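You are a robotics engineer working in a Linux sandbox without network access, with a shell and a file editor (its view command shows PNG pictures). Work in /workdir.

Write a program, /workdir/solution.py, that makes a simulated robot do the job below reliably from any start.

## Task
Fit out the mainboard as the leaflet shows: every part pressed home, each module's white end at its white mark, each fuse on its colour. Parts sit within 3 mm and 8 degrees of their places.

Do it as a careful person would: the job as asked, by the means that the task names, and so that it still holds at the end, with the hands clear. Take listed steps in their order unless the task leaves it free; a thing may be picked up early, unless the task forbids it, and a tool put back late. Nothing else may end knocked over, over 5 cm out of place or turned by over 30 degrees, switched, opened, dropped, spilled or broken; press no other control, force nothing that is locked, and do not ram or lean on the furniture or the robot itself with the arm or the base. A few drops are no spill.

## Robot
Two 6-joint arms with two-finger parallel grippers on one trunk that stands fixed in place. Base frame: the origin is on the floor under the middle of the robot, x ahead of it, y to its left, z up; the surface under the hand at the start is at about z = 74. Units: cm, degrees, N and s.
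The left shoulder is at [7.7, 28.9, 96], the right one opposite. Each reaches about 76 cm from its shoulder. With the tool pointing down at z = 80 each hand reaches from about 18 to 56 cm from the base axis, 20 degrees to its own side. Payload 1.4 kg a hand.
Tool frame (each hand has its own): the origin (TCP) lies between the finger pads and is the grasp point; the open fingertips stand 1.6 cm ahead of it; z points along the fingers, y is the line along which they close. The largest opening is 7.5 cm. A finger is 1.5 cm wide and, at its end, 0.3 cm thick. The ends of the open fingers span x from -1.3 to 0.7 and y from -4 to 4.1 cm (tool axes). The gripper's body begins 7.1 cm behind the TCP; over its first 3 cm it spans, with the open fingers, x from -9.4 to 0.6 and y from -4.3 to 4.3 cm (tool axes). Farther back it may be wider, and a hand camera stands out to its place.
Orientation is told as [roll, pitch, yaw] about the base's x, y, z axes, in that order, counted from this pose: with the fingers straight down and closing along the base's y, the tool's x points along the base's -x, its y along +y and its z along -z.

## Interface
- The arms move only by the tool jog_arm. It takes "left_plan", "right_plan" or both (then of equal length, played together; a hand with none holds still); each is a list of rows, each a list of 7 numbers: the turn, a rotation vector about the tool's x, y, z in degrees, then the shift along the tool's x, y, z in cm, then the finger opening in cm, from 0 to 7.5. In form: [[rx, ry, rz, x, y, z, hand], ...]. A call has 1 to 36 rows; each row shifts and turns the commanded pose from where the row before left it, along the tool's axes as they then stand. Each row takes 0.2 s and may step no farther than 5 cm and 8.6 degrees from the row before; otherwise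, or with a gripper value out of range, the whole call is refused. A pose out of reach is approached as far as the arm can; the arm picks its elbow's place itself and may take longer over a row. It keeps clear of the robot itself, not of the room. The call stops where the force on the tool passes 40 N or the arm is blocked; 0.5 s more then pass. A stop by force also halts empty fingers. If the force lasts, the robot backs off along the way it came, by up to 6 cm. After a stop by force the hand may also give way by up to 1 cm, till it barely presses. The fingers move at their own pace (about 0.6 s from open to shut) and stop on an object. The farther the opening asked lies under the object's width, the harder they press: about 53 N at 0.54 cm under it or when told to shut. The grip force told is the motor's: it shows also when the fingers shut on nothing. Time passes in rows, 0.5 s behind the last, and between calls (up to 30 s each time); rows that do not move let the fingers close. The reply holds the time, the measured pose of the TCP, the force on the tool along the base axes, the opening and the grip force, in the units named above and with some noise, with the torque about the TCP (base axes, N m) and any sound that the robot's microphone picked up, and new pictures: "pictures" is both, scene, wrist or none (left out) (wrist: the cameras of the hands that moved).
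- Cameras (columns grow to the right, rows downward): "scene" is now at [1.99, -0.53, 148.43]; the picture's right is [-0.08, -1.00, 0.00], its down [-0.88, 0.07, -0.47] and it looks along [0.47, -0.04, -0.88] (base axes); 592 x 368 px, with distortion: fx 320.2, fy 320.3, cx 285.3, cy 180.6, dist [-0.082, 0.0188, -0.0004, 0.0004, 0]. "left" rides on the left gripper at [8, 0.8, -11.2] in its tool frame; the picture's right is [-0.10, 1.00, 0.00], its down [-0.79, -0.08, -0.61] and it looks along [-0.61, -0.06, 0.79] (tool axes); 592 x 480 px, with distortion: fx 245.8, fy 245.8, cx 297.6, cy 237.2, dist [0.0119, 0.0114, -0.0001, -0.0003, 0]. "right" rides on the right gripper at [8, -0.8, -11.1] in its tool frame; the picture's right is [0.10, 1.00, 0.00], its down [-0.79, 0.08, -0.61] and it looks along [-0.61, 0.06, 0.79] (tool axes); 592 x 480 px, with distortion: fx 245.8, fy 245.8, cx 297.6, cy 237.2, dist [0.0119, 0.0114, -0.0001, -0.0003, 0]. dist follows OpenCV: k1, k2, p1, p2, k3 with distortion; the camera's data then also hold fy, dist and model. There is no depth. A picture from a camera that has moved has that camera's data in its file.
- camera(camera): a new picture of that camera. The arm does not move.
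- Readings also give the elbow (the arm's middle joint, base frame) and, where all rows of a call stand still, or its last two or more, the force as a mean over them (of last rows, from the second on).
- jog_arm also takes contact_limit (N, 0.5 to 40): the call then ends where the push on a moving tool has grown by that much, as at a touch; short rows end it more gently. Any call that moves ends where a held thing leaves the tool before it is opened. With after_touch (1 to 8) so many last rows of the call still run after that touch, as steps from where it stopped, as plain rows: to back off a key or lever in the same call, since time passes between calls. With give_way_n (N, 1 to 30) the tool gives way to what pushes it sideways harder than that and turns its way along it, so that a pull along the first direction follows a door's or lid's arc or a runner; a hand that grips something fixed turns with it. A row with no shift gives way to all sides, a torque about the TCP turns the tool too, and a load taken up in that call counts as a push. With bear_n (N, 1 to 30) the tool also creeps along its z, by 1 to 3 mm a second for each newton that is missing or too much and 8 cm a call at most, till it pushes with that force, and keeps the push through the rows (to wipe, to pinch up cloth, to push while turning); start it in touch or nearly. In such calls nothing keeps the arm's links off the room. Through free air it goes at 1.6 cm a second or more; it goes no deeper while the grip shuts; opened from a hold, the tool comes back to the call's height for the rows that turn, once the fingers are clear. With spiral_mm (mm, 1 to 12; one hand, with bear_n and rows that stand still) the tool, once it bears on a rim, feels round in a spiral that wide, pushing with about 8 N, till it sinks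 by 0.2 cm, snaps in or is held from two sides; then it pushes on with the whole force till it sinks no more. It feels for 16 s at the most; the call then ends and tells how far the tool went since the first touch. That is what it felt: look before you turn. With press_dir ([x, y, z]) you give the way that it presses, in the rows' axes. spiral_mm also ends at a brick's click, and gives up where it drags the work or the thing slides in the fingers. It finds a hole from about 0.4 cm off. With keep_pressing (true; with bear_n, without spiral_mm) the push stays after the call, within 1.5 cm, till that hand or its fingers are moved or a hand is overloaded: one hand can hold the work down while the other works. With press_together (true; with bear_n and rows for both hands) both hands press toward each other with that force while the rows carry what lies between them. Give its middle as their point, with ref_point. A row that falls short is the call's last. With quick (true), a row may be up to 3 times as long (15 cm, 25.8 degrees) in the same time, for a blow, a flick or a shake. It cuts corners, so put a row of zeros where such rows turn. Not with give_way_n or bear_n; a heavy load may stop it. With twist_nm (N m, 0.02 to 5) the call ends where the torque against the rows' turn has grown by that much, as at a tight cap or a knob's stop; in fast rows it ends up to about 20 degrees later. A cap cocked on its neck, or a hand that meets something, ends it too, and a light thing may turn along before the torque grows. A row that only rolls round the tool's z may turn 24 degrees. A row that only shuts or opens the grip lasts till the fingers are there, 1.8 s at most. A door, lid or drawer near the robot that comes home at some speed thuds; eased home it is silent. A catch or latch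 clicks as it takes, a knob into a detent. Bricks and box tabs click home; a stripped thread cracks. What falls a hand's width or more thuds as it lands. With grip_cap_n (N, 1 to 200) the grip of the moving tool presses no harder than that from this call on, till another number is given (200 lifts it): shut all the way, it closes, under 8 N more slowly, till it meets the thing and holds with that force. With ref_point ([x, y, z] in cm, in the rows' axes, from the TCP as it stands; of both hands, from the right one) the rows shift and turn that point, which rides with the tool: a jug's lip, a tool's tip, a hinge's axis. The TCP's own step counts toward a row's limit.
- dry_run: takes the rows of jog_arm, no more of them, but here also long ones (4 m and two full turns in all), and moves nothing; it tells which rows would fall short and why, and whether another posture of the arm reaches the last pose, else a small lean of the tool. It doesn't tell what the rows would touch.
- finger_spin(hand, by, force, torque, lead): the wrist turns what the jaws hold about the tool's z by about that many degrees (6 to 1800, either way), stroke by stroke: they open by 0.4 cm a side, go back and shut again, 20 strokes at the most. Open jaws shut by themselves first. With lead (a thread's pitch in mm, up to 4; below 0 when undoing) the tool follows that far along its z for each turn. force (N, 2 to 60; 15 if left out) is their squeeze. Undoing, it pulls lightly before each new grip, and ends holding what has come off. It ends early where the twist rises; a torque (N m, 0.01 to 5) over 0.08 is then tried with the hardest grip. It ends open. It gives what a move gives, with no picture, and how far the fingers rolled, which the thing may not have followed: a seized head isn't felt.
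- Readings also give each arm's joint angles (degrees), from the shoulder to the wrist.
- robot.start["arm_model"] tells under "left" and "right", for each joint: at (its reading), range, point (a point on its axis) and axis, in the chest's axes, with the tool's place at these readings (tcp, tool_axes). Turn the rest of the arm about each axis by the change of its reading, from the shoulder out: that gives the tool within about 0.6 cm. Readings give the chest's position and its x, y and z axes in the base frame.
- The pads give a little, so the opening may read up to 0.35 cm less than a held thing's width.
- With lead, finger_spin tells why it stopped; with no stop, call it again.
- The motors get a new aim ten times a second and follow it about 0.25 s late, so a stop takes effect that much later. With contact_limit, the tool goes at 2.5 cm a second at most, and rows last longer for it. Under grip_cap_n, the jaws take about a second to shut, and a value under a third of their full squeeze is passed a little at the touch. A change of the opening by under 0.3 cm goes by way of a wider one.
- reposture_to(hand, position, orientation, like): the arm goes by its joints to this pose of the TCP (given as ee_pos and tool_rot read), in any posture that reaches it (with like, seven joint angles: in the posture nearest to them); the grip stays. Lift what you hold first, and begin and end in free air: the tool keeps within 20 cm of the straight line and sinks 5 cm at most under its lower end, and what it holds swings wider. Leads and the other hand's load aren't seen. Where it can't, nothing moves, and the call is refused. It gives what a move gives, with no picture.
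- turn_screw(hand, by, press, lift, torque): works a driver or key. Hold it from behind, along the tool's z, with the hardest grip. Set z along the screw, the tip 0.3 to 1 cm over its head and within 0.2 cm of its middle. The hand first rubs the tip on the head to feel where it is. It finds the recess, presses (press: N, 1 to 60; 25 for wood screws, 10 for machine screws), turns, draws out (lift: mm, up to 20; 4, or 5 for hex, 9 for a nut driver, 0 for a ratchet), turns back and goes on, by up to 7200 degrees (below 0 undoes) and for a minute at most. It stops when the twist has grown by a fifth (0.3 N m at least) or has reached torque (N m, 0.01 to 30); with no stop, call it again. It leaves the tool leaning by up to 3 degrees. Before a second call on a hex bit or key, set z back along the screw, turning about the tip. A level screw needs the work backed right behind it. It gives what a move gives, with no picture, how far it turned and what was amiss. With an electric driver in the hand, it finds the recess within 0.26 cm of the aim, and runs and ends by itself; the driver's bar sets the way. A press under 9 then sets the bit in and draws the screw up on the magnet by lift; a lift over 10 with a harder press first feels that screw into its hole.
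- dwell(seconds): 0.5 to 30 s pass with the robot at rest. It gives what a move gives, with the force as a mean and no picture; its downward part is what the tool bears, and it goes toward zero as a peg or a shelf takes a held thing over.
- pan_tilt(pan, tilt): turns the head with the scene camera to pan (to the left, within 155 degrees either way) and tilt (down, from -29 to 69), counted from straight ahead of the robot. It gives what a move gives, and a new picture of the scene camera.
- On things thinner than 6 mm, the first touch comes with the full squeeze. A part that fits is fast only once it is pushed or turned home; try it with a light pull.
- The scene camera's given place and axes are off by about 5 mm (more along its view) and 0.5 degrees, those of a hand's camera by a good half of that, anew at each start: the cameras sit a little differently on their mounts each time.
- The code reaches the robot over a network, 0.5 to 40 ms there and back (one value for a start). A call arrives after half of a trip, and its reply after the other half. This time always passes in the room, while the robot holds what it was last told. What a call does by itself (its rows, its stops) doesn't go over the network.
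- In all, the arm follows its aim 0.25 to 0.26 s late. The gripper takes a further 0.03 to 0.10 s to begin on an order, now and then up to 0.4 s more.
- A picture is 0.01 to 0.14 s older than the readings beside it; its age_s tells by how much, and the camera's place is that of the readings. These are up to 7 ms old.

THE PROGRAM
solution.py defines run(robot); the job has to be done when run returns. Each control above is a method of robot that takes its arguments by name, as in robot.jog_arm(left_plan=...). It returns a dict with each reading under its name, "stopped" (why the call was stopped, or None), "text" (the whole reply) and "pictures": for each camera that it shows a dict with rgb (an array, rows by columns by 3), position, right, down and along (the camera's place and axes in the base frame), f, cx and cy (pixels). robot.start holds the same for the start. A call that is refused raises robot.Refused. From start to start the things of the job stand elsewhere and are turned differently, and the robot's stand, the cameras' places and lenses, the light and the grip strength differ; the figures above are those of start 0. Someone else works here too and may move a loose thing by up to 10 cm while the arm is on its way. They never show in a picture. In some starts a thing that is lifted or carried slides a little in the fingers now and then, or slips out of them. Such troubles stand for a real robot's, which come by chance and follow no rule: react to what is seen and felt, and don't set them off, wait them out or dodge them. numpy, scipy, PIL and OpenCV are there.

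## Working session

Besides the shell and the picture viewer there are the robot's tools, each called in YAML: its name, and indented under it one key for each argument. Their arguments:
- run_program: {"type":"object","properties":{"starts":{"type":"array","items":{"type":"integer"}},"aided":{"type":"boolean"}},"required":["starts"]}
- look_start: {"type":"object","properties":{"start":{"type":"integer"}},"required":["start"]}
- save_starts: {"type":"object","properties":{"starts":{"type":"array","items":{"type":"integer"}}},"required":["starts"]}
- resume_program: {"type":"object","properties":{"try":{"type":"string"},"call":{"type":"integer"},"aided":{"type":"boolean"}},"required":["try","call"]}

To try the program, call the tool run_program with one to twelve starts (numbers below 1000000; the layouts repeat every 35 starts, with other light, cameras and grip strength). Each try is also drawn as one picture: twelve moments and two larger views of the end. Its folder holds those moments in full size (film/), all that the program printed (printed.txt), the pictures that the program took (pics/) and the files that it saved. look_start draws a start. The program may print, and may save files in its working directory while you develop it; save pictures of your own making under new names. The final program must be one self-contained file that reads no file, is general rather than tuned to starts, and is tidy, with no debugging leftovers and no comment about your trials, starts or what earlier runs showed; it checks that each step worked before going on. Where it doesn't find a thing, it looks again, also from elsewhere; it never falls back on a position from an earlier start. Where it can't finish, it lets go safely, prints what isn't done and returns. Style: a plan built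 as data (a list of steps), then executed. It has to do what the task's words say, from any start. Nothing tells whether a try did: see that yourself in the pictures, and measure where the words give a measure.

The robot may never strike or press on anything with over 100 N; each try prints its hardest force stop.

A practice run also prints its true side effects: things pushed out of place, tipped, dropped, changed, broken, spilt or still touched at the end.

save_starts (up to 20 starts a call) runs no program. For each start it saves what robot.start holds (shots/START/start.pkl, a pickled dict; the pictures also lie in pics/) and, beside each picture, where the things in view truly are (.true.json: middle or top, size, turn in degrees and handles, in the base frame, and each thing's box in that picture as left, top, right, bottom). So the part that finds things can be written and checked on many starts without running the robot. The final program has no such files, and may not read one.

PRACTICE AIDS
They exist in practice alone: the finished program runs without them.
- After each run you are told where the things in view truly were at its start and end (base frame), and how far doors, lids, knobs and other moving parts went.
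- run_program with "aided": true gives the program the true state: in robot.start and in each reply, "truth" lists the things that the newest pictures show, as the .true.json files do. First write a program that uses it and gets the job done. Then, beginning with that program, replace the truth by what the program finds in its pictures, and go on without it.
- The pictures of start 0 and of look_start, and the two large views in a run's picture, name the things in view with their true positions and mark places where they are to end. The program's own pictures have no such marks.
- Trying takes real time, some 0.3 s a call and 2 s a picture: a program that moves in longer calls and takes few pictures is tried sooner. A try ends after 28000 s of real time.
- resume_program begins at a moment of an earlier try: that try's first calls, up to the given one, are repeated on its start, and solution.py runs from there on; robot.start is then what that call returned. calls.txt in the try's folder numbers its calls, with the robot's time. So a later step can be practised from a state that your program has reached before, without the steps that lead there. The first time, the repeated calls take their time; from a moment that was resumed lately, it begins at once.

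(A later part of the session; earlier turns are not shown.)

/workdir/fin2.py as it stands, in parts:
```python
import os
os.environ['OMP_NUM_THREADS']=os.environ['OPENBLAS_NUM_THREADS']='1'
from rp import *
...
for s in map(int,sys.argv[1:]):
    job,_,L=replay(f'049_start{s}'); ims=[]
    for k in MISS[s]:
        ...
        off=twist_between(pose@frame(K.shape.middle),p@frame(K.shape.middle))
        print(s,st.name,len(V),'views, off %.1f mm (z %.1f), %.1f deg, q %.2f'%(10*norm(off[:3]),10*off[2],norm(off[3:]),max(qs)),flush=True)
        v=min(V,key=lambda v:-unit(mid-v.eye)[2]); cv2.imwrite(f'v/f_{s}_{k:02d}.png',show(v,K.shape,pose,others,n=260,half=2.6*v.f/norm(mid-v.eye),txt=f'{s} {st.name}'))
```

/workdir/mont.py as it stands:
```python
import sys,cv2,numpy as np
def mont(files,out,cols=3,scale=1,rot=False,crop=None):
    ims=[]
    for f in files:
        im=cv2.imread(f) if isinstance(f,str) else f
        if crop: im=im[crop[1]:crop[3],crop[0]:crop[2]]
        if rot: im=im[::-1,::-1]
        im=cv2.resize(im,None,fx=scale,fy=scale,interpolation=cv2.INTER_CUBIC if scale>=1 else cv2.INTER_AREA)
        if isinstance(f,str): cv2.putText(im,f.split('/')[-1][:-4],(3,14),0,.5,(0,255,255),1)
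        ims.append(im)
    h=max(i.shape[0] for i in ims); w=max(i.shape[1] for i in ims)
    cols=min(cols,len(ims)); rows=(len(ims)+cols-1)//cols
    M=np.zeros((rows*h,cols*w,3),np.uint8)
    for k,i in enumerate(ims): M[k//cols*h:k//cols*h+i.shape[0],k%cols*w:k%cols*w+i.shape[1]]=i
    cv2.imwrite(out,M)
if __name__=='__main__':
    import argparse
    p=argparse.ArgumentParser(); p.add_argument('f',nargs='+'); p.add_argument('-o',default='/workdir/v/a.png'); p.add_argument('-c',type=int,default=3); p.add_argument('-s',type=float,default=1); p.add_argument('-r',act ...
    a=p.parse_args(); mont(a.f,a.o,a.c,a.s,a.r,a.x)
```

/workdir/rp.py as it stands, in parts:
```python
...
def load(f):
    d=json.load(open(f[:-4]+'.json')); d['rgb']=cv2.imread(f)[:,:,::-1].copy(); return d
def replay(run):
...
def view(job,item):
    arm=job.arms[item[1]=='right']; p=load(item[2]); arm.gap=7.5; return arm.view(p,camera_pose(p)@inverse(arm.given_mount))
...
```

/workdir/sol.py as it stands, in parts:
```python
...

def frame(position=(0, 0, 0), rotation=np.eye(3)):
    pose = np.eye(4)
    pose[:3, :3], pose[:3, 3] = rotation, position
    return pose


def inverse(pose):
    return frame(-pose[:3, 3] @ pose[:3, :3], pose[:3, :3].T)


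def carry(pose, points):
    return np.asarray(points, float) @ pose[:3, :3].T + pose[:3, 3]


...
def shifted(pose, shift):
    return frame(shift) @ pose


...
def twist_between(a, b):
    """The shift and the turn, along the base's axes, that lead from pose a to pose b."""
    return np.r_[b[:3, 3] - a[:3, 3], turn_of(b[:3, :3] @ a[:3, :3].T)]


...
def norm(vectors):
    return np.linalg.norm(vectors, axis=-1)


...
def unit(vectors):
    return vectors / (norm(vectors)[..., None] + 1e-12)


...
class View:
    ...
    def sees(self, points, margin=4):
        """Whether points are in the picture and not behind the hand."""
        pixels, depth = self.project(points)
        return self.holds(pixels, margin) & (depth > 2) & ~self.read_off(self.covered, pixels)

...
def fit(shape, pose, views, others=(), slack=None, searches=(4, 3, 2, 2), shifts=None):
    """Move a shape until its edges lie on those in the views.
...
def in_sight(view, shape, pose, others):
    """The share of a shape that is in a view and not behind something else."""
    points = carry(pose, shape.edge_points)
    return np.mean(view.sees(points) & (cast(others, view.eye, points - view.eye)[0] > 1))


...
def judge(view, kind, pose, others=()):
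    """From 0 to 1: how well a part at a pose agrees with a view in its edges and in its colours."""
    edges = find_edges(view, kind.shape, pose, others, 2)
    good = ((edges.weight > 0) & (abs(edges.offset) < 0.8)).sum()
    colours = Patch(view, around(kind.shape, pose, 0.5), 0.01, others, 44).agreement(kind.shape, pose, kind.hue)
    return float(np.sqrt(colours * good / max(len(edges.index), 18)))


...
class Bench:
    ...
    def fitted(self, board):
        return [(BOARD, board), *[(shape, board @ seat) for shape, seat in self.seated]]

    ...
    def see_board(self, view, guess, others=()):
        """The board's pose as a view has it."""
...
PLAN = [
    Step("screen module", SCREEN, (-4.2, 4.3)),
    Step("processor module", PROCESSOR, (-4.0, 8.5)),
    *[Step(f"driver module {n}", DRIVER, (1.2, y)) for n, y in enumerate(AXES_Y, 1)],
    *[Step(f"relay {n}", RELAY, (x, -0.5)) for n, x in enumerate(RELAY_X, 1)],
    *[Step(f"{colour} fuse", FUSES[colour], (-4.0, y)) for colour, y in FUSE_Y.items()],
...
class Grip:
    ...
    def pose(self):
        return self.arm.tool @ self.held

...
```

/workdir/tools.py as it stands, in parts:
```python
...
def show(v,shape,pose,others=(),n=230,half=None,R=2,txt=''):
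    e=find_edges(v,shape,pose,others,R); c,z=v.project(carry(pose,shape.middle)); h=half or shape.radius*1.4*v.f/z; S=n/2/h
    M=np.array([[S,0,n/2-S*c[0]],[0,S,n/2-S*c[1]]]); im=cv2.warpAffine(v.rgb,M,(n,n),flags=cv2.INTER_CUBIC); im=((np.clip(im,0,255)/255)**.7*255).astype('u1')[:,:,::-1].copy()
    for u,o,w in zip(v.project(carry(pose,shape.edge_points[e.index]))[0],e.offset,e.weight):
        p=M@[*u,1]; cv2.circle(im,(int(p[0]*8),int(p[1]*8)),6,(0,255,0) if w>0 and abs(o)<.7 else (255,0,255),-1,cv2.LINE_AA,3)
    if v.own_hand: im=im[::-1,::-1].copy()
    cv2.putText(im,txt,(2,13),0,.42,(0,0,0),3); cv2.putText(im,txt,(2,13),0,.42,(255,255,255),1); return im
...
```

View /workdir/v/a.png

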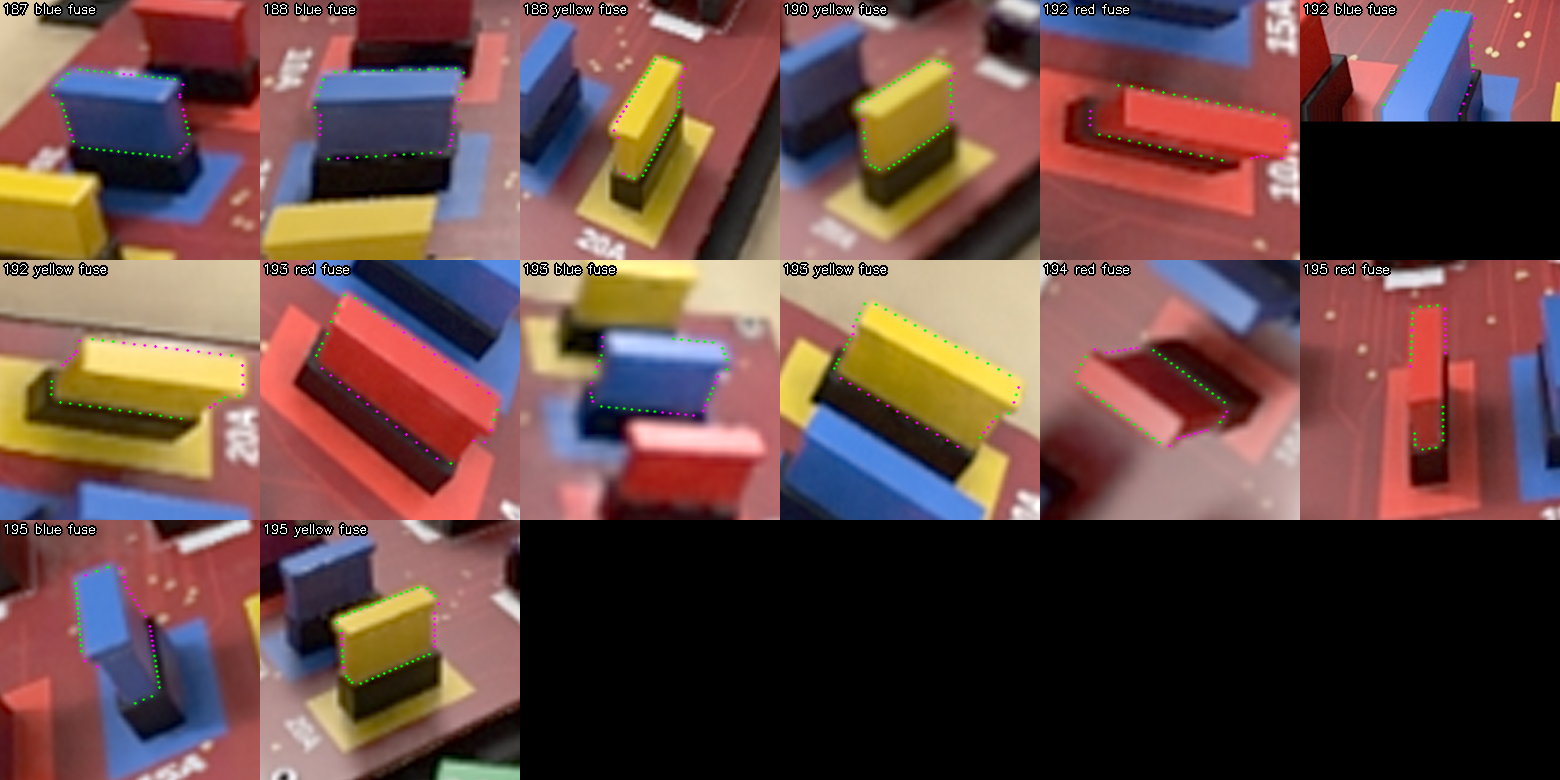

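```bash
cd /workdir; cat > fin3.py <<'E'
import os
os.environ['OMP_NUM_THREADS']=os.environ['OPENBLAS_NUM_THREADS']='1'
from rp import *
MISS={189:14,191:14,192:9,194:9,195:9,196:13}
for s in map(int,sys.argv[1:]):
    job,_,L=replay(f'049_start{s}'); k=MISS[s]
    st=PLAN[k]; K=st.kind; pose=job.board@st.seat; mid=carry(pose,K.shape.middle); C=[]
    job.seated=[(t.kind.shape,t.seat) for t in PLAN[:max(k,12)] if t is not st]; others=job.fitted(job.board)
    cand=[]
    for it in L[-(150 if k<12 else 30):]:
        if it[1]=='scene': continue
        d=json.load(open(it[2][:-4]+'.json')); e=np.array(d['position']); r=unit(mid-e)
        if r@d['along']>.65 and -r[2]<(.88 if k<12 else .97) and norm(mid-e)<28: cand.append(it)
    for it in cand[::-1]:
        v=view(job,it)
        if not v.sees(mid,20) or in_sight(v,K.shape,pose,others)<.25 or any(norm(v.eye-w.eye)<3 for _,w,_ in C): continue
        v.pose=job.board@inverse(job.see_board(v,job.board,[(K.shape,pose)]))@v.pose
        q=judge(v,K,fit(K.shape,pose,[v],others,[.15,.15,.15,2,2,2],(3,2,2)).pose,others)
        if q>.45: C.append((q,v,it[0]))
        if len(C)==6: break
    if not C: print(s,st.name,'no view'); continue
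    V=[v for _,v,_ in C]
    ps=[fit(K.shape,shifted(pose,Z*z),V,others,[.4,.4,.4,6,6,6],(3,3,2,2)).pose for z in (0,.3,.6)]
    qs=[np.mean([judge(v,K,p,others) for v in V]) for p in ps]; p=ps[int(np.argmax(qs))]
    off=twist_between(pose@frame(K.shape.middle),p@frame(K.shape.middle))
    print(s,st.name,len(V),'views, off %.1f mm (z %.1f), %.1f deg, q'%(10*norm(off[:3]),10*off[2],norm(off[3:])),np.array(qs),flush=True)
    for i,(q,v,n) in enumerate(sorted(C,key=lambda c:-unit(mid-c[1].eye)[2])[:3]): cv2.imwrite(f'v/g_{s}_{i}.png',show(v,K.shape,pose,others,n=260,half=2.6*v.f/norm(mid-v.eye),txt=f'{s} {st.name} pic {n}/{L[-1][0]}'))
E
rm -f v/g_*.png; timeout 550 python3 fin3.py 192 189 195 > /tmp/fa 2>&1 & timeout 550 python3 fin3.py 194 191 196 > /tmp/fb 2>&1; wait; cat /tmp/fa /tmp/fb | cut -c1-200; python3 -c "
from mont import mont; import glob,cv2; mont([cv2.imread(f) for f in sorted(glob.glob('v/g_*.png'))],'v/a.png',6)"
```

```text
192 red fuse 6 views, off 0.5 mm (z -0.0), 1.3 deg, q [0.5  0.5  0.51]
189 terminal plug 3 6 views, off 0.8 mm (z 0.3), 0.8 deg, q [0.81 0.81 0.47]
195 red fuse 2 views, off 0.8 mm (z -0.6), 3.1 deg, q [0.55 0.49 0.47]
194 red fuse 4 views, off 0.5 mm (z 0.4), 0.8 deg, q [0.49 0.48 0.38]
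191 terminal plug 3 6 views, off 0.4 mm (z 0.2), 0.6 deg, q [0.78 0.78 0.78]
196 terminal plug 2 6 views, off 0.4 mm (z 0.0), 2.5 deg, q [0.79 0.76 0.75]
```

View /workdir/v/a.png

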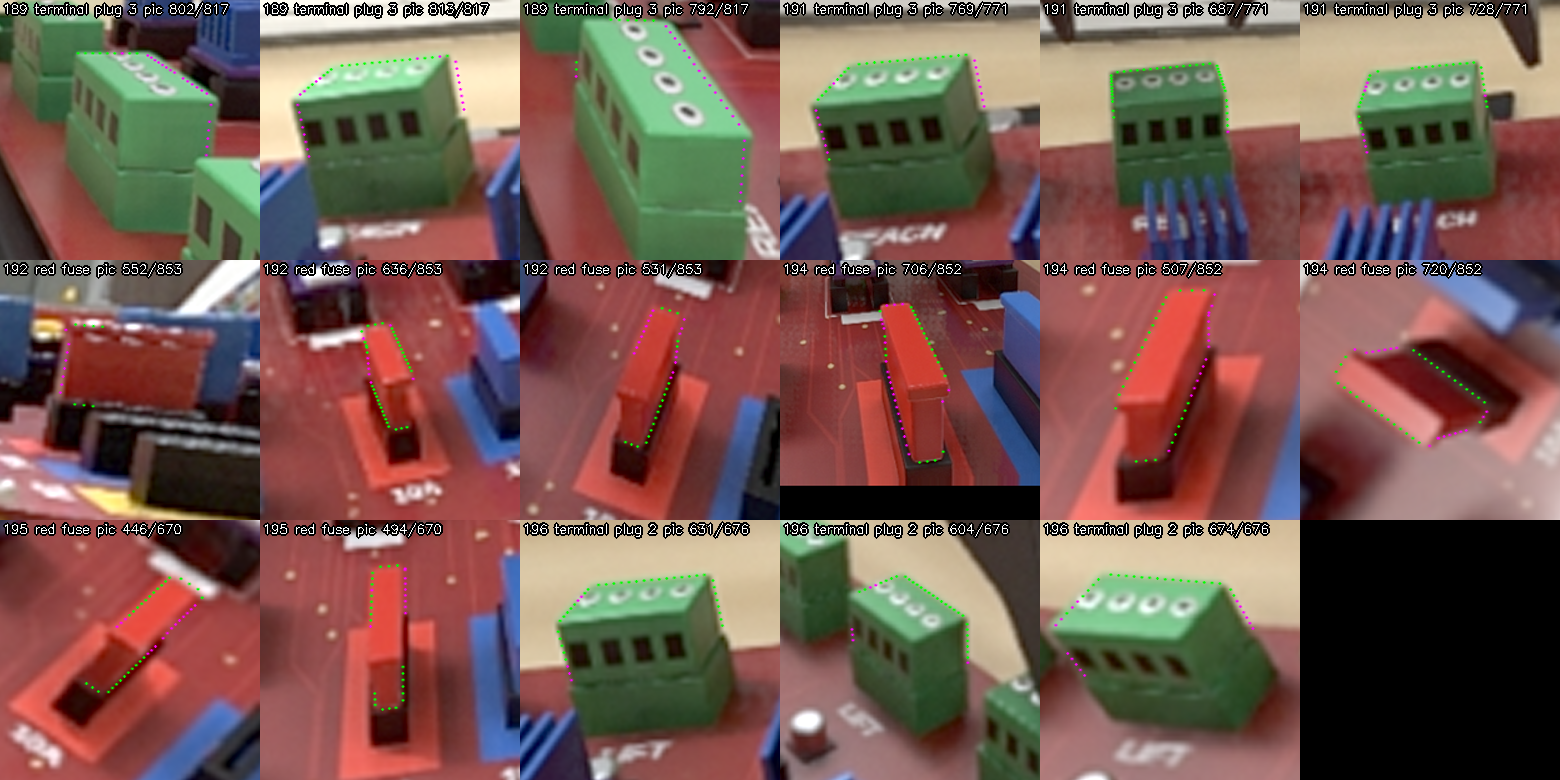

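```bash
cd /workdir && cmp solution.py old/final_v3.py && echo same && python3 -c "import ast;ast.parse(open('solution.py').read());print('parses')" && wc -l solution.py && ls -d */ | head -50 && ls -d runs/* 2>/dev/null | tail -5
```

```text
same
parses
2107 solution.py
__pycache__/
old/
pics/
runs/
shots/
src/
start0/
v/
runs/049_start192
runs/049_start193
runs/049_start194
runs/049_start195
runs/049_start196
```

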